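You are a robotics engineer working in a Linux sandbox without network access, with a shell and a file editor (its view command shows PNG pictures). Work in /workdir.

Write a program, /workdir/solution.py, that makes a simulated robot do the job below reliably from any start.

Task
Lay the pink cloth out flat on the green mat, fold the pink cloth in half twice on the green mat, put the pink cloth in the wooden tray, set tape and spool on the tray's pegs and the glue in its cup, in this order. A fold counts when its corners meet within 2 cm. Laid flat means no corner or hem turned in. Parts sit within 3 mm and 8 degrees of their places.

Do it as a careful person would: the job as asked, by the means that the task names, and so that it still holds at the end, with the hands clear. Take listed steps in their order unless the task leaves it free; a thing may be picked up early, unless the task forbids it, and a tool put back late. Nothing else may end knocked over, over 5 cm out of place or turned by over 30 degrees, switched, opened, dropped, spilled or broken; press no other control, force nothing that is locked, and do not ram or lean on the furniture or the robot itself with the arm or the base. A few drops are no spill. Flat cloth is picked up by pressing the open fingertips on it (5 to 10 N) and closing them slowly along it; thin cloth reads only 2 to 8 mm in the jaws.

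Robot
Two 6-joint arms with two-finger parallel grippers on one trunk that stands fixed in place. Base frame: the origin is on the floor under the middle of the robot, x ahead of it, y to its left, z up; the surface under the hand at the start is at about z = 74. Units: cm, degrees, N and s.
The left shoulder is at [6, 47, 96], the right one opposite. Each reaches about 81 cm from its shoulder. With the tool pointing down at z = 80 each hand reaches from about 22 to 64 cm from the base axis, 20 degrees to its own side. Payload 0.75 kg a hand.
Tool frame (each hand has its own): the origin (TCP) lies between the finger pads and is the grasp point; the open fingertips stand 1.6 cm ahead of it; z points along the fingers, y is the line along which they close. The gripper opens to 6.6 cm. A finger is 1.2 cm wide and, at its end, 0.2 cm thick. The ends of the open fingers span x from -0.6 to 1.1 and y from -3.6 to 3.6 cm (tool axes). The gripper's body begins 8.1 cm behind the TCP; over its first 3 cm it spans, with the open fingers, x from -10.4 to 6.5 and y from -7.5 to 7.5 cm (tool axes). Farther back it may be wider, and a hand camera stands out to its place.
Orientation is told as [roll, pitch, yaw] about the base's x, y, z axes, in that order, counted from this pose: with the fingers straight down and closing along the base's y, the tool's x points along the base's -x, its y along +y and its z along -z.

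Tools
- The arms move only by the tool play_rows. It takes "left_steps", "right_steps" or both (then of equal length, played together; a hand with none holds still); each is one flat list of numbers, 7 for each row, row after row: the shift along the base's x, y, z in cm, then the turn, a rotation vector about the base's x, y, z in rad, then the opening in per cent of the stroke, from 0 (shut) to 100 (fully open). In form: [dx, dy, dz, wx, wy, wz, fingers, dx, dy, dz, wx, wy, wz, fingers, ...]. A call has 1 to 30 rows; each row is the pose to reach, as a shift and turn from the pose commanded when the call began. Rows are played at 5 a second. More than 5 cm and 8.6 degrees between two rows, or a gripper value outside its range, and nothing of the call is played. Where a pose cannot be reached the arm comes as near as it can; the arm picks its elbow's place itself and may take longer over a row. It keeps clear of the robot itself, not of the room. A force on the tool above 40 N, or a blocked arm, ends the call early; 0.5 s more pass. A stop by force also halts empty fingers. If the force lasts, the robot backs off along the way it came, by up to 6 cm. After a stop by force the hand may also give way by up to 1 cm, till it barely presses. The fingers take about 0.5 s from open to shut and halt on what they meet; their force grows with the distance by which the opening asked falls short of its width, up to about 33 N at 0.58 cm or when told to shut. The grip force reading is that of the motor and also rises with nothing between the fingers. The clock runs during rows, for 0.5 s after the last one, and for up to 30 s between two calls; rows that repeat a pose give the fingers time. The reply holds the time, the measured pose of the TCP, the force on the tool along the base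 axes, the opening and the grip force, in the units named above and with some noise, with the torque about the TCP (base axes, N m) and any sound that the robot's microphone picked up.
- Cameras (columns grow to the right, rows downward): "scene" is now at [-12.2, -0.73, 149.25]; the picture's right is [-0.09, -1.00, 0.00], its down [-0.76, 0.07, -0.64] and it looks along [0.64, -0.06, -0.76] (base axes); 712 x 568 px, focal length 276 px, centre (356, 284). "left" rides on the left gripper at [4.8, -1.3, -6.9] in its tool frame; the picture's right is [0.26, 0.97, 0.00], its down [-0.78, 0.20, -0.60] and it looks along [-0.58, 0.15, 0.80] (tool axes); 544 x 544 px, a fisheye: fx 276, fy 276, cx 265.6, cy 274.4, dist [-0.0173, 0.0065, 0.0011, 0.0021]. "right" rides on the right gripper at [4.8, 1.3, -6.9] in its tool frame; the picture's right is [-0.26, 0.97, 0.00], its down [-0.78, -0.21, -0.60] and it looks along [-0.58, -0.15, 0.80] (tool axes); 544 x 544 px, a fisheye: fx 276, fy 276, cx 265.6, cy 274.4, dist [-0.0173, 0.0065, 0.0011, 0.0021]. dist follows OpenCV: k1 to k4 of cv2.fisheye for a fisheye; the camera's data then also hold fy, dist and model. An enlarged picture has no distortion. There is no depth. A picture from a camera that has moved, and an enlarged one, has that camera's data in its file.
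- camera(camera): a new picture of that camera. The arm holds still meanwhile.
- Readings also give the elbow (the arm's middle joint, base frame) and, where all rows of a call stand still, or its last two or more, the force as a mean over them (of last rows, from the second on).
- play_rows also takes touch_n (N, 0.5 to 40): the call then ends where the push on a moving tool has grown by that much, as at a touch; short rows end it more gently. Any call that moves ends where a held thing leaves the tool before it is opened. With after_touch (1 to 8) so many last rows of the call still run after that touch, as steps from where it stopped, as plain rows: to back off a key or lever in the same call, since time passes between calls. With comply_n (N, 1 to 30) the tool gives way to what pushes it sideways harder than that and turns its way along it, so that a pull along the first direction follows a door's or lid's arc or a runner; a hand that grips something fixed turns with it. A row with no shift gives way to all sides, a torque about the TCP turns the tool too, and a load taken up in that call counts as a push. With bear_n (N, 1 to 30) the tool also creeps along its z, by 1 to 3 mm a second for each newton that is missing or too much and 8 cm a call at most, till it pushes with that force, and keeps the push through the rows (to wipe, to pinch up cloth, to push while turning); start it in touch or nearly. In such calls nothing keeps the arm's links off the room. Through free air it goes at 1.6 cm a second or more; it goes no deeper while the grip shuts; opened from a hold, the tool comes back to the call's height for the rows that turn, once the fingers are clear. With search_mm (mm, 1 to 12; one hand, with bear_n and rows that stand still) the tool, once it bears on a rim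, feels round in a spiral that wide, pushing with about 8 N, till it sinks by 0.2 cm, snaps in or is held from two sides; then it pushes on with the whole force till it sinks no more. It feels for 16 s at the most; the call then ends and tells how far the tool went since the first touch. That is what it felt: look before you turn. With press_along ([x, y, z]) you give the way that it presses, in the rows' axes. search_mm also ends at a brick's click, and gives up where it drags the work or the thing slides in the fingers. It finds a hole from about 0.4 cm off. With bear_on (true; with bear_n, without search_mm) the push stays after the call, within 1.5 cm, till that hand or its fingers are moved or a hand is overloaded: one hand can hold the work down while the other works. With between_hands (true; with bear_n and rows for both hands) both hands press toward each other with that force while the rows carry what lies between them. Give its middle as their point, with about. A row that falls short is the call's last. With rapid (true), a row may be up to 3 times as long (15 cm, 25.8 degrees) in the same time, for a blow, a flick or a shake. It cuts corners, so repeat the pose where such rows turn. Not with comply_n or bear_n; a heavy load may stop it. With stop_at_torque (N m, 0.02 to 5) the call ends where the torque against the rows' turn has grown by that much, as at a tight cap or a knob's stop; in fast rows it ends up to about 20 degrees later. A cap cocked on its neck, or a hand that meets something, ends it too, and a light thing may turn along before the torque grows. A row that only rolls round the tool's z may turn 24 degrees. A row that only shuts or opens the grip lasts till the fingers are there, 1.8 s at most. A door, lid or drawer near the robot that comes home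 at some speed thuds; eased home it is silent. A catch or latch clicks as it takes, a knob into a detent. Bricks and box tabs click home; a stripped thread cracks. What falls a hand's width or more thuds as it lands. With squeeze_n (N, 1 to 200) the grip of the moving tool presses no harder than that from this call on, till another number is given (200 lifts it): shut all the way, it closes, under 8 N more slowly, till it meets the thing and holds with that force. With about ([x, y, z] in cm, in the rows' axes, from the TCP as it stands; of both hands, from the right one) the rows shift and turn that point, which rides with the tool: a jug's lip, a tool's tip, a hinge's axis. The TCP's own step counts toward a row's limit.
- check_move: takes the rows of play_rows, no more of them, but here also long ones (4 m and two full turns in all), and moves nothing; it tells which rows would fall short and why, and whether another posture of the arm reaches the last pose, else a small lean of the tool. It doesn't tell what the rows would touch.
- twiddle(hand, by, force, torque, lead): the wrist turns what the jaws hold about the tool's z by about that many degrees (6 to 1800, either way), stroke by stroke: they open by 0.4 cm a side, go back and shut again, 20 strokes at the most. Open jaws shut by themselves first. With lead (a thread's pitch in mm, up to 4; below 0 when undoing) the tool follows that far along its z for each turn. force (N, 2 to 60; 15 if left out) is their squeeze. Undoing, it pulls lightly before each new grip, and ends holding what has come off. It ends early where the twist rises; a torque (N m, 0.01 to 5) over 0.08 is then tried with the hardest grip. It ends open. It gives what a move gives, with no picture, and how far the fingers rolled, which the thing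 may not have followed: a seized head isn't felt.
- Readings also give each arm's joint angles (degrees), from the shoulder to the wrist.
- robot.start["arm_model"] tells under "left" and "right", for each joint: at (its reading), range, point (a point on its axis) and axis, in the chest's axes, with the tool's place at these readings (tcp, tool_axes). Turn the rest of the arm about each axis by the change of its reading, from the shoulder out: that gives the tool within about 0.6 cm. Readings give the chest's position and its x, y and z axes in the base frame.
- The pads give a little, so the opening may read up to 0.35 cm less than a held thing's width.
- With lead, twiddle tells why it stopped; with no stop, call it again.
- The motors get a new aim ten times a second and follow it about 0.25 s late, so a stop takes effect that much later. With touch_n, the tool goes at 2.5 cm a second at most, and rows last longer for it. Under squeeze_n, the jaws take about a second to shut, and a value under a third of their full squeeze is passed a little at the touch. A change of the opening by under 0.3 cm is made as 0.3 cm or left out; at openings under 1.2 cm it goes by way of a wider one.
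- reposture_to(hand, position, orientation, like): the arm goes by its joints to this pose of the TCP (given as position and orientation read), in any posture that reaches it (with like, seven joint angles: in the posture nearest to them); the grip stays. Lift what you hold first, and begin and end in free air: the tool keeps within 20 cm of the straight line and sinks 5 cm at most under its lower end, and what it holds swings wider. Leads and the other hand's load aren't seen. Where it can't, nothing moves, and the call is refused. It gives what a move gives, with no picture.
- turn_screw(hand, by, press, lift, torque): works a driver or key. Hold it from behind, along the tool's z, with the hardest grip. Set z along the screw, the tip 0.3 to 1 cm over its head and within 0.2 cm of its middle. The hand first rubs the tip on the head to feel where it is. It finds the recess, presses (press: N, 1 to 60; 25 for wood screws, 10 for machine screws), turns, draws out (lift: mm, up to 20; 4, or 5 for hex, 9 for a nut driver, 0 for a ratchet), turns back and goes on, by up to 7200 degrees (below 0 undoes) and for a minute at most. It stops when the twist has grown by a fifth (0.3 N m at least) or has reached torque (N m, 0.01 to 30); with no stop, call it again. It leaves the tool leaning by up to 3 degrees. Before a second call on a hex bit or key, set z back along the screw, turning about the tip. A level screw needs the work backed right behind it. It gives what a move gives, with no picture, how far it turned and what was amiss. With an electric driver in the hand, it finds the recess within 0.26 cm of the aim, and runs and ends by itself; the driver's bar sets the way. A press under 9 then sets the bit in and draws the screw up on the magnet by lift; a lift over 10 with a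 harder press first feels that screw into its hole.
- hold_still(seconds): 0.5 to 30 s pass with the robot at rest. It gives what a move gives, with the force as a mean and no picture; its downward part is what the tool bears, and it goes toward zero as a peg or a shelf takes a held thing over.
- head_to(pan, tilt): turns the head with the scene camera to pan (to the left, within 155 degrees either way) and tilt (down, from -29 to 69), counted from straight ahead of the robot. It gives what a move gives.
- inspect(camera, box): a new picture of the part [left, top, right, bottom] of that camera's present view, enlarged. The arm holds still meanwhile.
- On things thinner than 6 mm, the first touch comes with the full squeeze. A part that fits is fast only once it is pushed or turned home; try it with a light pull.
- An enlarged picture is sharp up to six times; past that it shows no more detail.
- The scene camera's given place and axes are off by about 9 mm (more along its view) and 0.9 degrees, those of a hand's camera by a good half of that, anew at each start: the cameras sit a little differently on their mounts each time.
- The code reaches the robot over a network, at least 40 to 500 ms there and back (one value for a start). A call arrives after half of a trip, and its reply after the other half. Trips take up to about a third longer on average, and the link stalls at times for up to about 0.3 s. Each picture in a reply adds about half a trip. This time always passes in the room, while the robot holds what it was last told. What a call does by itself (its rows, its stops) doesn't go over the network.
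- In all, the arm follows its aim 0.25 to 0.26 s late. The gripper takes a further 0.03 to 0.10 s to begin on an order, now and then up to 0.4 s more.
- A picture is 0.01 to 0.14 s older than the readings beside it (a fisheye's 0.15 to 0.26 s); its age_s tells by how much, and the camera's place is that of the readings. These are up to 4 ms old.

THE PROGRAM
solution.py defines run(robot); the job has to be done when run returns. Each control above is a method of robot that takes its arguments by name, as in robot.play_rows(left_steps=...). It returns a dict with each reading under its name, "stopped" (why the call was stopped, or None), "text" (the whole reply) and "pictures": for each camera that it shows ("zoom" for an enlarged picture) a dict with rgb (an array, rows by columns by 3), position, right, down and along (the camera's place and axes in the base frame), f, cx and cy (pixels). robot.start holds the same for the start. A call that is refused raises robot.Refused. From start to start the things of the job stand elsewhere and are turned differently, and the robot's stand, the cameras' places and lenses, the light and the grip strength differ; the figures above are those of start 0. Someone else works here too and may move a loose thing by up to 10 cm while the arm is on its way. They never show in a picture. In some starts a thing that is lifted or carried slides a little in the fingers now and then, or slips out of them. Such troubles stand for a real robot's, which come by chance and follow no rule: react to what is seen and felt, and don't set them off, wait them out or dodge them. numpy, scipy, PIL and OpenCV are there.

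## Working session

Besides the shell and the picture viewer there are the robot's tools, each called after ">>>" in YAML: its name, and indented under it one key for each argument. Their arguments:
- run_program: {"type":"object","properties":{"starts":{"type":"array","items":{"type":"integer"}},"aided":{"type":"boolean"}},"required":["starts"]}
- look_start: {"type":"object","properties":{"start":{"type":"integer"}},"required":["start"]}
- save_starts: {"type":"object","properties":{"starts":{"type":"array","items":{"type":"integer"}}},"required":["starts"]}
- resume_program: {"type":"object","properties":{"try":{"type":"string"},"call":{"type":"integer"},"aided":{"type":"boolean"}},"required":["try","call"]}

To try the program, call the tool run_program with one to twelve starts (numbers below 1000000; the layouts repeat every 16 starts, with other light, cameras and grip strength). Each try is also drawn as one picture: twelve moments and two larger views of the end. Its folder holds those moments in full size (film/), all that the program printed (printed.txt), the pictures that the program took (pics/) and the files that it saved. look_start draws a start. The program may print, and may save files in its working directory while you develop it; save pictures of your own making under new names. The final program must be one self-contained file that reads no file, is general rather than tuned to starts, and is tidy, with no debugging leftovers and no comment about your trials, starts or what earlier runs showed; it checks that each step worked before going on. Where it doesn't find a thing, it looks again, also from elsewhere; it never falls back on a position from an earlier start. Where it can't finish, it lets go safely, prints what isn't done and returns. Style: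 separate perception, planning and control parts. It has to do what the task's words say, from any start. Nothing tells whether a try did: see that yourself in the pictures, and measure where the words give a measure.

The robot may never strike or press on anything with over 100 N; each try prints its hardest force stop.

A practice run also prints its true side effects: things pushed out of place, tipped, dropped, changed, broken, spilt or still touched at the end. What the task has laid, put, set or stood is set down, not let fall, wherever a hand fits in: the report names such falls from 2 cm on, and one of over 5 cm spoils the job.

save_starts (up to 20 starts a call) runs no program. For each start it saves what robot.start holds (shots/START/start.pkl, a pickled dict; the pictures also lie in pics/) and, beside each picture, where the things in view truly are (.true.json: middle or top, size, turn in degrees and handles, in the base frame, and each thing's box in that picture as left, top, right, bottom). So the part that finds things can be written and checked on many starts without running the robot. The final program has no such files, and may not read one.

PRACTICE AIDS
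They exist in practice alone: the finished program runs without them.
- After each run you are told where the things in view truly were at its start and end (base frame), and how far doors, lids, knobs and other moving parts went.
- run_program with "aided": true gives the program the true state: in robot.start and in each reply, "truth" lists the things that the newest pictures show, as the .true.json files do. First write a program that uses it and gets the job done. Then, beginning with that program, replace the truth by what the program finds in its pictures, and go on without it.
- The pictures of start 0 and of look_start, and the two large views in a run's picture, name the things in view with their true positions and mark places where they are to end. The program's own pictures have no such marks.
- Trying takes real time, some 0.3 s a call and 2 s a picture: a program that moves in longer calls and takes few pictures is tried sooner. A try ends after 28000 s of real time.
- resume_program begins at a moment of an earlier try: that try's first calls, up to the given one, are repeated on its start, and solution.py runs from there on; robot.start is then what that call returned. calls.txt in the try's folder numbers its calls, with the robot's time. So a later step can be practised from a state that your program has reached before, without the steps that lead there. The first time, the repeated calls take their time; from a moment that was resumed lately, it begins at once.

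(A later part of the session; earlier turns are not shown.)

View /tmp/m.png

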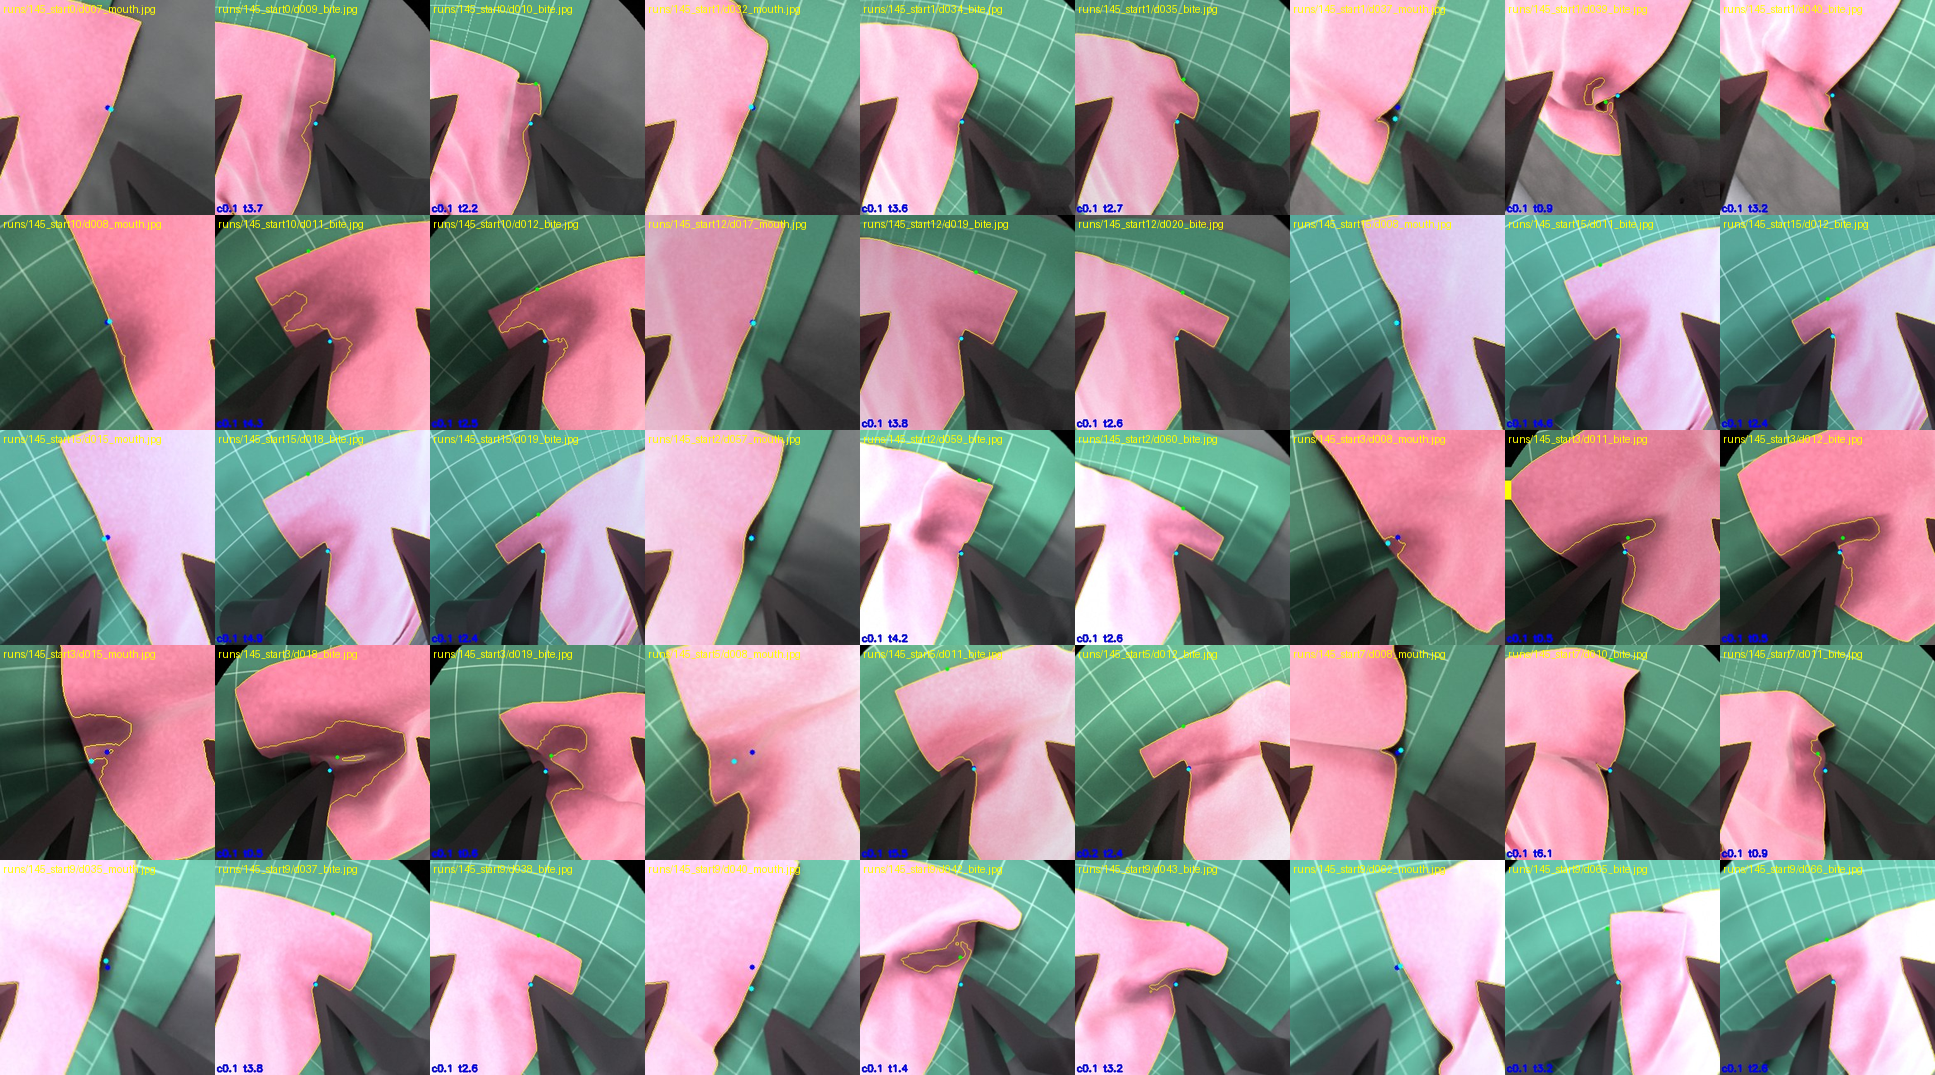

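```bash
cd /workdir; wc -l src/*.py; cat src/10_base.py src/40_arm.py
```

```text
   299 src/10_base.py
   243 src/20_cloth_vision.py
   174 src/30_part_vision.py
   178 src/40_arm.py
   261 src/50_plan.py
    59 src/55_part_plan.py
   316 src/60_control.py
   358 src/70_spread.py
   192 src/75_fold.py
   125 src/90_parts.py
    33 src/95_job.py
  2238 total
"""Spread, fold and stow a cloth, then set tape, spool and glue on the tray's fittings.

Parts: geometry, perception, arm model, planning, control, and the steps of the job.
Units are cm, degrees and N in the base frame; joint angles are in radians.
"""
import copy
import itertools
import math
from typing import NamedTuple

import cv2
import numpy as np
from scipy.optimize import least_squares
from scipy.spatial.transform import Rotation

SIDES = ("left", "right")
OTHER = {"left": "right", "right": "left"}
SIGN = {"left": 1.0, "right": -1.0}
UP = np.array([0.0, 0.0, 1.0])
DOWNWARD = [0, 0, -1]

TABLE_Z = 74.0
MAT_Z = 74.2
MAT_HALF = 23.0                  # the mat's lines are 2 cm apart and end 2 cm inside its edge
CLOTH = 35.0                     # the side of the square cloth
CLOTH_TIME = 2600.0              # seconds after which no new try at the cloth is begun
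STROKE = 6.6
TIP_AHEAD = 1.6                  # from the TCP to the fingertips
TIP_CORNER_X = 0.93              # tool x of the fingertip corner that the hand camera sees
TIPS = np.array([0.35, 0.0, TIP_AHEAD])
TOOL_DOWN = np.diag([-1.0, 1.0, -1.0])


class Trouble(Exception):
    """A step did not go as planned and has to be looked at again."""


class Spoilt(Exception):
    """The cloth has lost its shape or place and has to be spread out afresh."""


# ======================================================================== geometry

def norm(v):
    return float(np.linalg.norm(v))


def unit(v):
    return np.asarray(v, float) / max(norm(v), 1e-9)


def wrap(angle, period=360.0):
    return (angle + period / 2) % period - period / 2


def bearing(v):
    return math.degrees(math.atan2(v[1], v[0]))


def toward(angle):
    return np.array([math.cos(math.radians(angle)), math.sin(math.radians(angle))])


def cross2(a, b):
    return a[..., 0] * b[..., 1] - a[..., 1] * b[..., 0]


def at(xy, z):
    return np.array([xy[0], xy[1], z], float)


def turn(axes, angles):
    return Rotation.from_euler(axes, angles, degrees=True).as_matrix()


def turn_by(vector):
    return Rotation.from_rotvec(vector).as_matrix()


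def turn_vector(matrix):
    return Rotation.from_matrix(matrix).as_rotvec()


class Frame(NamedTuple):
    """A place and heading on the table."""
    origin: np.ndarray
    yaw: float

    def to_base(self, local):
        return np.asarray(local, float) @ turn("z", self.yaw)[:2, :2].T + self.origin

    def to_local(self, xy):
        return (np.asarray(xy, float)[..., :2] - self.origin) @ turn("z", self.yaw)[:2, :2]


class View:
    """A picture with its camera's lens and pose."""

    def __init__(self, picture):
        self.rgb = np.ascontiguousarray(picture["rgb"])
        self.p = np.array(picture["position"], float)
        axes = np.array([picture["right"], picture["down"], picture["along"]], float).T
        self.R = Rotation.from_matrix(axes).as_matrix()
        self.f = float(picture["f"])
        self.centre = np.array([picture["cx"], picture["cy"]], float) - 0.5
        fisheye = picture.get("model") == "fisheye"
        self.lens = [*np.asarray(picture["dist"], float)[::-1], 1.0] if fisheye else None

    def posed(self, p, R):
        view = copy.copy(self)
        view.p, view.R = p, R
        return view

    def rays(self, pixels):
        m = (np.asarray(pixels, float) - self.centre) / self.f
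        radius = np.maximum(np.linalg.norm(m, axis=-1, keepdims=True), 1e-9)
        angle = np.arctan(radius)
        if self.lens is not None:
            for _ in range(8):
                angle = radius / np.polyval(self.lens, angle * angle)
        return np.concatenate([m / radius * np.sin(angle), np.cos(angle)], -1) @ self.R.T

    def on_level(self, pixels, z):
        rays = self.rays(pixels)
        return (self.p + rays * ((z - self.p[2]) / np.minimum(rays[..., 2:], -1e-3)))[..., :2]

    def pixels(self, points):
        q = (np.asarray(points, float) - self.p) @ self.R
        if self.lens is None:
            return q[..., :2] / np.maximum(q[..., 2:], 1e-3) * self.f + self.centre
        radius = np.maximum(np.linalg.norm(q[..., :2], axis=-1, keepdims=True), 1e-9)
        angle = np.arctan2(radius, q[..., 2:])
        return q[..., :2] / radius * angle * np.polyval(self.lens, angle * angle) * self.f + self.centre

    def shows(self, points):
        """Which points lie within the picture, and within a fisheye's circle."""
        pixels = self.pixels(points)
        inside = np.all((pixels > 4) & (pixels < np.array(self.rgb.shape[1::-1]) - 5), -1)
        return inside & (self.lens is None or np.linalg.norm(pixels - self.centre, axis=-1) < 1.05 * self.f)

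    def sample(self, image, points):
        uv = self.pixels(points).astype(np.float32)
        return cv2.remap(image, uv[..., 0], uv[..., 1], cv2.INTER_LINEAR)


class TopView:
    """A square of one level, redrawn from above: far is up and left is left."""

    def __init__(self, view, centre, half, z, cell=0.1):
        self.corner, self.cell = np.asarray(centre[:2], float) + half, cell
        steps = np.arange(int(2 * half / cell)) * cell
        x, y = np.meshgrid(self.corner[0] - steps, self.corner[1] - steps, indexing="ij")
        self.points = np.stack([x, y, np.full_like(x, z)], -1)
        self.rgb = view.sample(view.rgb, self.points)

    def to_base(self, pixels):
        return self.corner - np.asarray(pixels, float)[..., ::-1] * self.cell

    def to_pixels(self, xy):
        return ((self.corner - np.asarray(xy, float)[..., :2]) / self.cell)[..., ::-1]


# ======================================================================== perception: mat and fingers

def colour_mask(rgb, hues, saturation, value, blur=1.0):
    """Pixels with a hue (0 to 180, may wrap round) in this range and enough colour and light."""
    h, s, v = cv2.split(cv2.cvtColor(cv2.GaussianBlur(rgb, (0, 0), blur), cv2.COLOR_RGB2HSV))
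    within = (h.astype(int) - hues[0]) % 180 <= (hues[1] - hues[0]) % 180
    return (within & (s >= saturation) & (v >= value)).astype(np.uint8)


def disc(size):
    return cv2.getStructuringElement(cv2.MORPH_ELLIPSE, (size, size))


def largest_contour(mask):
    contours, _ = cv2.findContours(mask, cv2.RETR_EXTERNAL, cv2.CHAIN_APPROX_NONE)
    return max(contours, key=cv2.contourArea) if contours else None


def mat_mask(rgb):
    return cv2.morphologyEx(colour_mask(rgb, (66, 95), 45, 35, 1.5), cv2.MORPH_CLOSE, disc(5))


def line_points(rgb):
    """Points on the mat's bright lines, with the lines' directions, in pixels."""
    light = np.log(cv2.GaussianBlur(rgb[..., :2].astype(np.float32).sum(2), (0, 0), 1.3) + 8)
    gx, gy = (cv2.Sobel(light, cv2.CV_32F, *order) / 8 for order in ((1, 0), (0, 1)))
    xx, xy, yy = (cv2.Sobel(light, cv2.CV_32F, *order) / 4 for order in ((2, 0), (1, 1), (0, 2)))
    spread = np.hypot((xx - yy) / 2, xy)
    across, along = (xx + yy) / 2 - spread, (xx + yy) / 2 + spread
    angle = 0.5 * np.arctan2(-2 * xy, yy - xx)
    offset = -(gx * np.cos(angle) + gy * np.sin(angle)) / np.minimum(across, -1e-6)
    crest = (across < -0.008) & (np.abs(along) < -0.25 * across) & (np.abs(offset) < 0.55)
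    v, u = np.nonzero(crest & (cv2.erode(mat_mask(rgb), disc(11)) > 0))
    keep = slice(None, None, max(1, len(u) // 2000))
    v, u = v[keep], u[keep]
    normal = np.c_[np.cos(angle[v, u]), np.sin(angle[v, u])]
    return np.c_[u, v] + normal * offset[v, u][:, None], normal[:, ::-1] * [1, -1]


def fit_grid(view, yaw, rough):
    """Camera pose from the mat's lines.

    Returns the camera's axes in the mat's frame, its place over the mat's middle modulo the
    2 cm pitch, and its height; None if too few lines fit. With rough, the given axes may be
    several degrees off.
    """
    pixels, tangents = line_points(view.rgb)
    to_mat = turn("z", -yaw)
    rays = view.rays(pixels) @ to_mat.T
    planes = np.cross(rays, view.rays(pixels + tangents) @ to_mat.T)
    steep = rays[:, 2] < -0.4
    rays, planes = rays[steep], planes[steep] / np.linalg.norm(planes[steep], axis=1, keepdims=True)
    if len(rays) < 150:
        return None

    def slant(w):
        turned = planes @ turn_by(w).T
        return turned[:, :2][np.arange(len(turned)), np.abs(turned[:, :2]).argmin(1)]

    w = np.zeros(3)
    for scale in (0.1, 0.03) if rough else ():
        w = least_squares(lambda w: np.r_[slant(w), 0.3 * w], w, loss="cauchy", f_scale=scale).x
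    straight = np.abs(slant(w)) < 0.12
    axis = np.abs((planes @ turn_by(w).T)[straight, :2]).argmax(1)
    rays = rays[straight]
    if min(axis.sum(), (1 - axis).sum()) < 50:
        return None
    weight = rays[:, 2] ** 2

    def slopes(w):
        turned = rays @ turn_by(w).T
        return turned[np.arange(len(rays)), axis] / -turned[:, 2]

    def misses(x):
        return wrap(x[5] * slopes(x[:3]) + x[3:5][axis] + 1.0, 2.0) * weight

    height = view.p[2] - MAT_Z
    heights = height + np.arange(-1.0, 1.0, 0.015) * (2.5 + 0.03 * height)
    waves = np.exp(1j * np.pi * heights[:, None] * slopes(w)) * weight
    sums = np.stack([waves[:, axis == k].sum(1) for k in (0, 1)], 1)
    best = np.abs(sums).sum(1).argmax()
    x = np.r_[w, 1.0 - np.angle(sums[best]) / np.pi, heights[best]]
    for scale in (0.2, 0.05):
        x = least_squares(misses, x, loss="cauchy", f_scale=scale).x
    if np.mean(np.abs(misses(x)) / weight < 0.15) < 0.8:
        return None
    return turn_by(x[:3]) @ to_mat @ view.R, x[3:5], x[5]


def find_mat(view):
    """The mat's frame, from its far and side edges: the robot may hide the near one."""
    top = TopView(view, (50.0, 0.0), 60.0, MAT_Z, 0.15)
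    contour = largest_contour(cv2.morphologyEx(mat_mask(top.rgb), cv2.MORPH_OPEN, disc(15)))
    if contour is None or cv2.contourArea(contour) * top.cell ** 2 < 1.5 * MAT_HALF ** 2:
        return None
    edge = top.to_base(contour[:, 0]).astype(np.float32)
    box = cv2.boxPoints(cv2.minAreaRect(edge))
    axes = Frame(np.zeros(2), wrap(bearing(box[1] - box[0]), 90.0))
    local = axes.to_local(edge)
    middle = [local[:, 0].max() - MAT_HALF, (local[:, 1].max() + local[:, 1].min()) / 2]
    return Frame(axes.to_base(middle), axes.yaw)


def locate_on_mat(view, mat):
    """The view with the camera pose that the mat's lines and edges give, or None."""
    fit = fit_grid(view, mat.yaw, rough=True)
    if fit is None:
        return None
    R, phase, height = fit
    guess = mat.to_local(view.p)
    guess = guess + wrap(phase - guess, 2.0)
    pixels = np.mgrid[4:view.rgb.shape[1]:4, 4:view.rgb.shape[0]:4].reshape(2, -1).T
    green = mat_mask(view.rgb)[pixels[:, 1], pixels[:, 0]] > 0
    lit = green | (view.rgb[pixels[:, 1], pixels[:, 0]].max(1) > 45)
    ground = view.posed(at(guess, height), R).on_level(pixels[lit], 0.0)
    shifts = np.array(list(itertools.product((-4.0, -2.0, 0.0, 2.0, 4.0), repeat=2)))
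    wrong = [np.sum((np.abs(ground + s).max(1) < MAT_HALF) != green[lit]) + 3 * s @ s for s in shifts]
    place = mat.to_base(guess + shifts[np.argmin(wrong)])
    return view.posed(at(place, MAT_Z + height), turn("z", mat.yaw) @ R)


def find_fingertips(view):
    """Pixels of the two open fingertips' corners; the view is posed in the tool frame."""
    light = np.log(cv2.GaussianBlur(view.rgb[..., 1], (0, 0), 0.8).astype(np.float32) + 12)
    light = np.clip((light - 2.4) * 80, 0, 255).astype(np.uint8)
    tips = []
    for sign in (-1, 1):
        corner = np.array([TIP_CORNER_X, sign * STROKE / 2, TIP_AHEAD])
        start = view.pixels(corner).round().astype(int) - 55
        window = light[start[1]:start[1] + 110, start[0]:start[0] + 110]
        _, dark = cv2.threshold(window, 0, 1, cv2.THRESH_BINARY_INV + cv2.THRESH_OTSU)
        edge = largest_contour(dark)[:, 0] + start
        outward = unit(view.pixels(corner + [0.1, -0.05 * sign, 0.05]) - view.pixels(corner))
        reach = edge @ outward
        tips.append(edge[reach > reach.max() - 1.0].mean(0) + 1.5 * outward)
    return np.array(tips)


# ======================================================================== arm model

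class Place(NamedTuple):
    """Where a hand is to be: its fingertips, its front's heading, and the fingers' tilt to the front and left."""
    p: np.ndarray
    heading: float
    tilt: float = 0.0
    roll: float = 0.0

    def moved(self, shift):
        return self._replace(p=self.p + shift)

    def at_height(self, z):
        return self._replace(p=at(self.p, z))


class Arm:
    """Kinematics of one arm, and the errors of its readings as learnt from views of the mat."""

    # Joint zeros (6), give under gravity (3), base shift (3), camera shift (3) and turn (3).
    USUAL = np.r_[np.radians([0, 1.0, -1.2, 0, 0, 0, -0.6, 1.9, 0.0]), np.zeros(9)]
    SPREAD = np.r_[np.radians([1.5, 1, 1, 4, 3, 4, 0.3, 0.4, 0.3]), 1.5, 1.5, 0.3, 0.7, 0.7, 0.9,
                   np.radians([0.4, 0.4, 0.4])]
    FRICTION = np.radians([0.22, 0.68, 0.52, 0.3, 0.42, 0.28])
    WRIST_REACH = 58.3
    MOST_SPIN = 145.0

    def __init__(self, side, start):
        model = start["arm_model"][side]
        points = np.array(model["point"], float)
        self.shoulder = np.array(start["chest position"], float) + points[1]
        self.upper, self.fore = norm(points[3] - points[1]), norm(points[5] - points[3])
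        self.hand = norm(np.array(model["tcp"]) - points[5])
        self.side = side
        p, R = self.read_pose(start)
        camera = View(start["pictures"][side])
        self.mount_p, self.mount_R = R.T @ (camera.p - p), R.T @ camera.R
        self.errors = self.USUAL.copy()
        self.sightings, self.tip_rays = [], []

    def read_pose(self, reply):
        return (np.array(reply[self.side + "_position"], float),
                turn("xyz", reply[self.side + "_orientation"]) @ TOOL_DOWN)

    def forward(self, q):
        q = np.asarray(q, float)
        waist, upper, fore = q[..., 0], q[..., 1], q[..., 1] + q[..., 2]
        R = (Rotation.from_euler("ZY", np.stack([waist, fore], -1))
             * Rotation.from_euler("ZYZ", q[..., 3:])).as_matrix()
        out = self.upper * np.sin(upper) + self.fore * np.sin(fore)
        rise = self.upper * np.cos(upper) + self.fore * np.cos(fore)
        wrist = self.shoulder + np.stack([out * np.cos(waist), out * np.sin(waist), rise], -1)
        return wrist + self.hand * R[..., 2], R

    def inverse(self, p, R):
        wrist = p - self.hand * R[:, 2] - self.shoulder
        a, b = self.upper, self.fore
        d = min(norm(wrist), a + b - 0.3)
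        waist = math.atan2(wrist[1], wrist[0])
        upper = math.atan2(norm(wrist[:2]), wrist[2]) - math.acos((a * a + d * d - b * b) / (2 * a * d))
        elbow = math.pi - math.acos((a * a + b * b - d * d) / (2 * a * b))
        forearm = Rotation.from_euler("ZY", [waist, upper + elbow])
        return np.r_[waist, upper, elbow, (forearm.inv() * Rotation.from_matrix(R)).as_euler("ZYZ")]

    def deviation(self, q, errors):
        """True minus read joint angles."""
        fore = q[..., 1] + q[..., 2]
        hand = 8.0 * np.sin(fore + q[..., 4])
        elbow = self.fore * np.sin(fore) + hand
        shoulder = self.upper * np.sin(q[..., 1]) + elbow
        zero = np.zeros_like(hand)
        give = np.stack([zero, errors[6] * shoulder, errors[7] * elbow, zero, errors[8] * hand, zero], -1)
        return errors[:6] + give / 50.0

    def true_pose(self, q, errors=None):
        errors = self.errors if errors is None else errors
        p, R = self.forward(q + self.deviation(q, errors))
        return p + errors[9:12], R

    def camera_pose(self, q, errors):
        p, R = self.true_pose(q, errors)
        return p + R @ (self.mount_p + errors[12:15]), R @ turn_by(errors[15:]) @ self.mount_R

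    def joints_for(self, place):
        """The joint readings at which the hand truly is at this place."""
        R = self.rotation(place)
        q = self.inverse(place.p - R @ TIPS - self.errors[9:12], R)
        return q - self.deviation(q, self.errors)

    def joints_at(self, view):
        R = view.R @ self.mount_R.T
        return self.inverse(view.p - R @ self.mount_p, R)

    def corrected(self, view):
        return view.posed(*self.camera_pose(self.joints_at(view), self.errors))

    def learn_fingertips(self, view):
        in_tool = view.posed(self.mount_p, self.mount_R)
        self.tip_rays.append(in_tool.rays(find_fingertips(in_tool)))

    def learn(self, view, located):
        """Take in one picture whose true camera pose is known, and fit the errors anew."""
        self.sightings.append((self.joints_at(view), located.p, located.R))
        q, places, axes = (np.array(column) for column in zip(*self.sightings))
        tips = np.array([[TIP_CORNER_X, sign * STROKE / 2, TIP_AHEAD] for sign in (-1, 1)])
        rays = np.median(self.tip_rays, 0) if self.tip_rays else np.zeros((2, 3))

        def misfit(x):
            errors = self.USUAL + x * self.SPREAD
            p, R = self.camera_pose(q, errors)
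            tip_miss = np.cross(rays @ turn_by(errors[15:]).T, tips - self.mount_p - errors[12:15])
            return np.r_[(p - places).ravel() / 0.06, turn_vector(R @ axes.transpose(0, 2, 1)).ravel() / 0.002,
                         tip_miss.ravel() / 0.03, x]

        start = (self.errors - self.USUAL) / self.SPREAD
        self.errors = self.USUAL + least_squares(misfit, start, loss="soft_l1", f_scale=3.0).x * self.SPREAD

    def azimuth(self, p):
        return bearing(np.asarray(p[:2]) - self.shoulder[:2])

    def spin(self, p, heading):
        return wrap(heading - self.azimuth(p))

    def track(self, start, end, turning, count):
        """Joint readings along a straight way on which the hand turns by this much against the arm."""
        places = []
        for u in np.linspace(0.0, 1.0, count):
            p = start.p + u * (end.p - start.p)
            heading = self.azimuth(p) + self.spin(start.p, start.heading) + u * turning
            places.append(Place(p, heading, *(start[2:] + u * np.subtract(end[2:], start[2:]))))
        return np.unwrap([self.joints_for(place) for place in places], axis=0)

    def way_round(self, start, end):
        """The turn from one heading to another that keeps the last joint within its range."""
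        short = wrap(self.spin(end.p, end.heading) - self.spin(start.p, start.heading))
        last = self.track(start, end, short, 5)[-1, 5]
        return short if abs(last) <= math.pi else short + math.copysign(360.0, last)

    def allowed(self, place):
        """The place with the nearest heading that the wrist's last joint can take."""
        spin = np.clip(self.spin(place.p, place.heading), -self.MOST_SPIN, self.MOST_SPIN)
        return place._replace(heading=self.azimuth(place.p) + spin)

    def upright(self, place):
        """The place with the fingers turned straight down, and its heading kept as far as the last joint allows."""
        last = math.degrees(self.joints_for(place)[5])
        spin = wrap(self.spin(place.p, place.heading) + last) - last
        return Place(place.p, self.azimuth(place.p) + np.clip(spin, -self.MOST_SPIN, self.MOST_SPIN))

    def overreach(self, p, fingers):
        """How far the wrist would be beyond its reach with the fingers pointing this way."""
        wrist = p - (self.hand + TIP_AHEAD) * fingers - self.errors[9:12]
        return np.linalg.norm(wrist - self.shoulder, axis=-1) - self.WRIST_REACH

    def rotation(self, place):
        """The tool's axes at a place, leaning outward by as much as the reach demands."""
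        R = turn("ZYX", [place.heading, -place.tilt, place.roll]) @ TOOL_DOWN
        if self.overreach(place.p, R[:, 2]) <= 0:
            return R
        axis = at(toward(self.azimuth(place.p) - 90.0), 0.0)
        leans = turn_by(np.radians(np.arange(0.0, 85.0, 0.5))[:, None] * axis) @ R
        beyond = np.maximum(self.overreach(place.p, leans[:, :, 2]), 0.0)
        return leans[beyond.argmin()]

    def can_take(self, *places):
        """Whether the hand can go through these places with its wrist well within reach and range."""
        if self.overreach(places[0].p, turn("ZYX", [places[0].heading, -places[0].tilt, places[0].roll]) @ -UP) > 1.5:
            return False
        twist, bend, spin = np.degrees(np.unwrap([self.joints_for(place)[3:] for place in places], axis=0)).T
        return max(abs(twist)) < 110.0 and 14.0 < min(bend) and max(bend) < 120.0 and max(abs(spin)) < 168.0

    def level_tilt(self, p, heading):
        """The least tilt that reaches p with both fingertips equally high, or None."""
        for tilt in sorted(range(-34, 45, 2), key=abs):
            if self.overreach(p, turn("ZY", [heading, -tilt]) @ -UP) <= -0.2:
                return float(tilt)
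        return None
```

```bash
cd /workdir; cat src/50_plan.py
```

```text
# ======================================================================== planning: cloth

PINCH_WIDTH = 6.2
ARCH_WIDTH = 2.4                 # the fingers close to this to raise an arch
BLADE_WIDTH = 4.2                # their opening while one of them slips under it
ARCH_BERTH = 5.5                 # from a corner to the arch
ARCH_INSET = 2.2                 # from the edge to the fingertips that raise it
PINCH_BERTH = 8.0                # a pinch that is nearer to a corner may leave it curled
BITE = 2.4                       # from the edge to the fingertips that hold it
TAIL = 2.0                       # from the corner, along the edge, to fingertips that hold it by its faces
LOOSE_TAIL = 3.0                 # the same at the corner of a flap, which may be curled
ASKEW_TAIL = 7.0                 # the same where a diagonal is to be missed, so that the other corners hang apart
LEAN = 45.0


class Nook(NamedTuple):
    """A corner of the cloth and one of its two edges: the way along that edge, and the way inward from it."""
    xy: np.ndarray
    along: np.ndarray
    inward: np.ndarray

    def point(self, along, depth):
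        return self.xy + along * self.along + depth * self.inward


def nook_at(outline, corner, way, distance):
    """The edge that leaves a corner counter-clockwise (1) or clockwise (-1), as it runs at about this distance."""
    edge = np.roll(outline.points, -np.linalg.norm(outline.points - corner.xy, axis=1).argmin(), 0)[::way]
    lengths = np.linalg.norm(edge - corner.xy, axis=1)
    near, far = (edge[np.argmax(lengths > distance + k * PINCH_WIDTH / 2)] for k in (-1, 1))
    along = unit(far - near)
    return Nook(near + along * ((corner.xy - near) @ along), along, toward(bearing(along) + way * 90.0))


def near_nook(sheet, side):
    """The near corner of a rectangle on this hand's side, with its side edge."""
    near, far, edge = (1, 0, 0) if side == "left" else (2, 3, 2)
    return Nook(sheet.corners[near], unit(sheet.corners[far] - sheet.corners[near]), sheet.inwards[edge])


def standing_on(xy, heading, tilt):
    """The place at which the fingertips' lowest edge touches the mat at this point."""
    edge = turn("ZY", [heading, -tilt]) @ TOOL_DOWN @ [0.55 * np.clip(tilt / 6.0, -1.0, 1.0), 0.0, 0.0]
    return Place(at(xy, MAT_Z) - edge, heading, tilt)


def plan_touch(arm, xy, heading):
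    """The most upright place with both fingertips on the mat about this point, or None if it is out of reach."""
    tilt = arm.level_tilt(at(xy, MAT_Z + 3.0), heading)
    if tilt is None or abs(arm.spin(xy, heading)) > Arm.MOST_SPIN:
        return None
    return standing_on(xy, heading, tilt)


class Blade(NamedTuple):
    """A hand that is rolled over to one side, so that its lower finger can slide under the cloth."""
    arm: Arm
    heading: float
    roll: float

    def place(self, xy, height, width):
        """The hand's place with its lower fingertip this high over a point of the mat."""
        place = Place(at(xy, MAT_Z + height), self.heading, 0.0, self.roll)
        R = self.arm.rotation(place)
        return place.moved(R[:, 1] * np.sign(R[2, 1]) * width / 2 + 0.6 * abs(R[2, 0]) * UP)


def blade_toward(arm, way, roll):
    """The blade whose fingers point along this bearing."""
    return Blade(arm, way - math.copysign(90.0, roll), roll)


class Stroke(NamedTuple):
    """The way on which a blade's lower finger crosses the cloth's edge at this point, along a floor at this level."""
    blade: Blade
    edge: np.ndarray
    inward: np.ndarray
    floor: float

    def crossing_angle(self):
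        return wrap(bearing(self.inward) - self.blade.arm.azimuth(self.edge))

    def skim(self):
        """How high the finger is told to be. Pushing straight out from its shoulder, the arm would dig it in."""
        return np.interp(abs(self.crossing_angle()), (40.0, 52.0), (0.35, 0.17))

    def point(self, depth):
        """The way slants so as to run across the arm."""
        slant = math.copysign(np.clip(85.0 - abs(self.crossing_angle()), 0.0, 38.0), self.crossing_angle())
        return self.edge + depth * toward(bearing(self.inward) + slant) / math.cos(math.radians(slant))

    def place(self, depth, height, width):
        return self.blade.place(self.point(depth), self.floor - MAT_Z + height, width)


class Grip(NamedTuple):
    """How a hand takes the cloth: it presses its open fingertips on it at stand, and closes them.

    With no blade that is a pinch. With one it only raises an arch in the edge; the blade then slips
    under the arch and along to the corner, and holds that by its faces, which leaves no crease.
    """
    side: str
    stand: Place
    cost: float = 0.0
    nook: Nook = None
    blade: Blade = None
    tail: float = TAIL
    exact: bool = False          # whether the hand camera is to guide it to the corner

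    def costing(self, more):
        return self._replace(cost=self.cost + more)

    def resembles(self, other):
        return (self.side == other.side and bool(self.blade) == bool(other.blade)
                and norm(self.stand.p - other.stand.p) < 3.5 and self.nook.inward @ other.nook.inward > 0.7)


def cheapest(grips):
    return min(filter(None, grips), key=lambda grip: grip.cost, default=None)


def plan_pinch(room, outline, nook, distance, inset=BITE, swings=(0, 180, 20, -20, 160, -160)):
    """The pinch that closes along a nook's edge, this far from its corner, or None."""
    def fingertips(shift):
        return [nook.point(distance + k * PINCH_WIDTH / 2, shift) for k in (-1, 1)]

    def depth(shift):
        return min(inset, *map(outline.depth, fingertips(shift)))

    arm, shift = room.arm, max(np.arange(1.0, 6.0, 0.1), key=lambda s: depth(s) - 0.1 * s)
    cost = 6.0 * outline.roughness([nook.xy, *fingertips(shift)], 1.0) + 3.0 * max(1.5 - depth(shift), 0.0)
    stands = [plan_touch(arm, nook.point(distance, shift), bearing(nook.inward) + swing) for swing in swings]
    return cheapest(Grip(arm.side, stand, cost + (abs(stand.tilt) + abs(arm.spin(stand.p, stand.heading)) / 4.0
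                                                  + 8.0 * rank) / 40.0, nook)
                    for rank, stand in enumerate(stands) if stand and room.hand_clearance(stand, PINCH_WIDTH) > 0.3)


def plan_bite(room, outline, nook, berth=ARCH_BERTH, tail=TAIL, either_way=False):
    """The grip on a nook's edge by its faces, or None. The hand leans to its own side, unless either way will do."""
    arch = plan_pinch(room, outline, nook, berth, ARCH_INSET, (0, 180, 15, -15, 165, -165))
    if arch is None or outline.depth(nook.point(berth, -3.0)) > -1.5:
        return None
    own, exact = -SIGN[arch.side], tail == TAIL
    tail = next((t for t in np.arange(tail, berth, 0.3) if outline.depth(nook.point(t, BITE)) > 1.3), berth)
    rolls = [own * LEAN, own * (LEAN - 9.0)] + [-own * LEAN, -own * (LEAN - 9.0), own * (LEAN - 15.0)] * either_way
    for swing, roll in itertools.product((0.0, 15.0, -15.0, 30.0, -30.0), rolls):
        blade = blade_toward(room.arm, bearing(nook.inward) + swing, roll)
        mouth, corner = blade.place(nook.point(berth, -2.0), 0.1, BLADE_WIDTH), blade.place(nook.point(tail, BITE), 0.6, 1.0)
        rising = [corner.moved(9.0 * u * UP)._replace(roll=(1.0 - u) * roll) for u in (0.3, 0.6, 1.0)]
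        if (room.arm.can_take(corner, *rising) and room.arm.can_take(mouth)
                and min(room.hand_clearance(place, BLADE_WIDTH) for place in (mouth, corner)) > 0.3):
            return arch._replace(blade=blade, tail=tail, exact=exact).costing(abs(swing) / 30.0 + (LEAN - abs(roll)) / 20.0)
    return None


def leaning_apart(grip, berth):
    """The grip for a narrow strip, where the hands must lean apart; that makes the fingertips creep inward."""
    return grip._replace(stand=standing_on(grip.nook.point(berth, ARCH_INSET - 0.6), bearing(grip.nook.inward), 33.0))


def corner_grips(room, outline, corner, tail, cost):
    """The best grip by the faces and the best pinch on each edge of a loose corner; a pinch may catch other layers."""
    def bite(way, berth):
        grip = plan_bite(room, outline, nook_at(outline, corner, way, berth), berth, tail, either_way=True)
        return grip and grip.costing(0.2 * (berth - ARCH_BERTH))

    def pinch(way, berth):
        grip = plan_pinch(room, outline, nook_at(outline, corner, way, berth), berth)
        return grip and grip.costing(4.0 + 0.5 * (PINCH_BERTH - berth))

    grips = [cheapest(bite(way, berth) for berth in {max(ARCH_BERTH, tail), ASKEW_TAIL}) for way in (1, -1)]
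    grips += [cheapest(pinch(way, berth) for berth in (PINCH_BERTH, PINCH_BERTH - 2.0)) for way in (1, -1)]
    return [grip.costing(cost + max(corner.angle - 95.0, 0.0) / 20.0) for grip in grips if grip]


def heap_grips(room, outline, preferred):
    """Grips on a heap; smooth flaps that stand out cost least, as do those in the preferred direction."""
    def cost(corner):
        offset = corner.xy - outline.middle
        return max(corner.angle - 70.0, 0.0) / 40.0 - 0.1 * norm(offset) - 0.2 * offset @ preferred

    corners = sorted(outline.corners(150.0), key=cost)[:5] or [outline.farthest(lambda p: -p[:, 0])]
    return [grip for corner in corners for grip in corner_grips(room, outline, corner, LOOSE_TAIL, cost(corner))]


def far_tip(outline, held):
    return outline.farthest(lambda p: np.linalg.norm(p - held, axis=1))


def tip_grips(room, outline, held, tail):
    """Grips on the corners of a trail that lie farthest from where it was held."""
    tip = far_tip(outline, held)
    corners = [tip] + [corner for corner in outline.corners() if norm(corner.xy - tip.xy) > 3.0]
    shortfalls = [norm(tip.xy - held) - norm(corner.xy - held) for corner in corners]
    return [grip for corner, short in zip(corners, shortfalls) if short < 4.0
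            for grip in corner_grips(room, outline, corner, tail, 0.6 * short)]


def trailing_grips(room, outline, held, other):
    """Grips on the corners of a cloth laid down from two points; best is a neighbour of the corner still held."""
    along = unit(other - held)
    deepest = np.abs(cross2(along, outline.points - held)).max()
    grips = []
    for corner in outline.corners(155.0):
        offset = corner.xy - held
        depth, beyond = abs(cross2(along, offset)), max(norm(offset) - CLOTH, 0.0)
        if norm(offset) > 17.0 and depth > 0.6 * deepest:
            cost = 0.2 * (offset @ along) + 0.6 * (deepest - depth) + 1.2 * beyond
            grips += corner_grips(room, outline, corner, ASKEW_TAIL if beyond > 2.0 else LOOSE_TAIL, cost)
    return grips or tip_grips(room, outline, held, LOOSE_TAIL)


def open_ends(outline):
    """The hems that are likely to be whole ends, each with the bearing that it faces.

    The far end is where the hands let go last; unless the cloth is nearly open, its edge is a crease.
    """
    ends = [(wrap(bearing(hem.second.xy - hem.first.xy) - 90.0), hem) for hem in find_hems(outline) if hem.doubt < 11.0]
    return [(facing, hem) for facing, hem in ends if abs(facing) > 60.0 or outline.area > 0.85 * CLOTH ** 2]


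def arms_clear(rooms, grips):
    """Whether each of two hands keeps clear of the other one and of its forearm."""
    return all(norm((other.stand.p - u * own.stand.p - (1.0 - u) * rooms[own.side].arm.shoulder)[:2]) > 10.5 + 10.0 * u
               for own, other in (grips, grips[::-1]) for u in np.linspace(0.5, 1.0, 6))


def end_grips(rooms, outline, misses):
    """A pair of grips on the side hems at one end of the cloth, or None; best is the near end, taken by its faces.

    After a miss the spot changes, and after two the kind of grip or the end.
    """
    options = []
    for facing, hem in open_ends(outline):
        corners = [(hem.first, -1), (hem.second, 1)][::1 if abs(facing) > 60.0 else -1]
        awkward = np.interp(abs(facing), (20.0, 90.0, 160.0), (2.5, 5.0, 0.0))
        bites, pinches = [], []
        for side, (corner, way) in zip(SIDES, corners):
            berth = max(ARCH_BERTH, 1.4 * corner.cut + 3.3) + 1.4 * (misses % 2)
            bites.append(plan_bite(rooms[side], outline, nook_at(outline, corner, way, berth), berth))
            berth = max(PINCH_BERTH, berth)
            pinches.append(plan_pinch(rooms[side], outline, nook_at(outline, corner, way, berth), berth))
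        options += [(hem.doubt + awkward + extra + sum(grip.cost for grip in grips), grips)
                    for extra, grips in ((0.0, bites), (6.0, pinches)) if all(grips) and arms_clear(rooms, grips)]
    options.sort(key=lambda option: option[0])
    return options[misses // 2][1] if misses // 2 < len(options) else None


def room_on_mat(mat, handy, half_size):
    """The middle, nearest to a handy point, for a thing that is to lie well within the mat."""
    room = MAT_HALF - 2.5 - np.asarray(half_size)
    return mat.to_base(np.clip(mat.to_local(handy), -room, room))


def sideways_place(side, p, heading, phase):
    """A hand that leans to its own side, and is turned about its fingers by phase, its top going forward."""
    R = turn("ZYX", [heading, 0.0, -SIGN[side] * LEAN]) @ TOOL_DOWN @ turn("z", -SIGN[side] * phase)
    heading, pitch, roll = Rotation.from_matrix(R @ TOOL_DOWN).as_euler("ZYX", degrees=True)
    return Place(p, heading, -pitch, roll)
```

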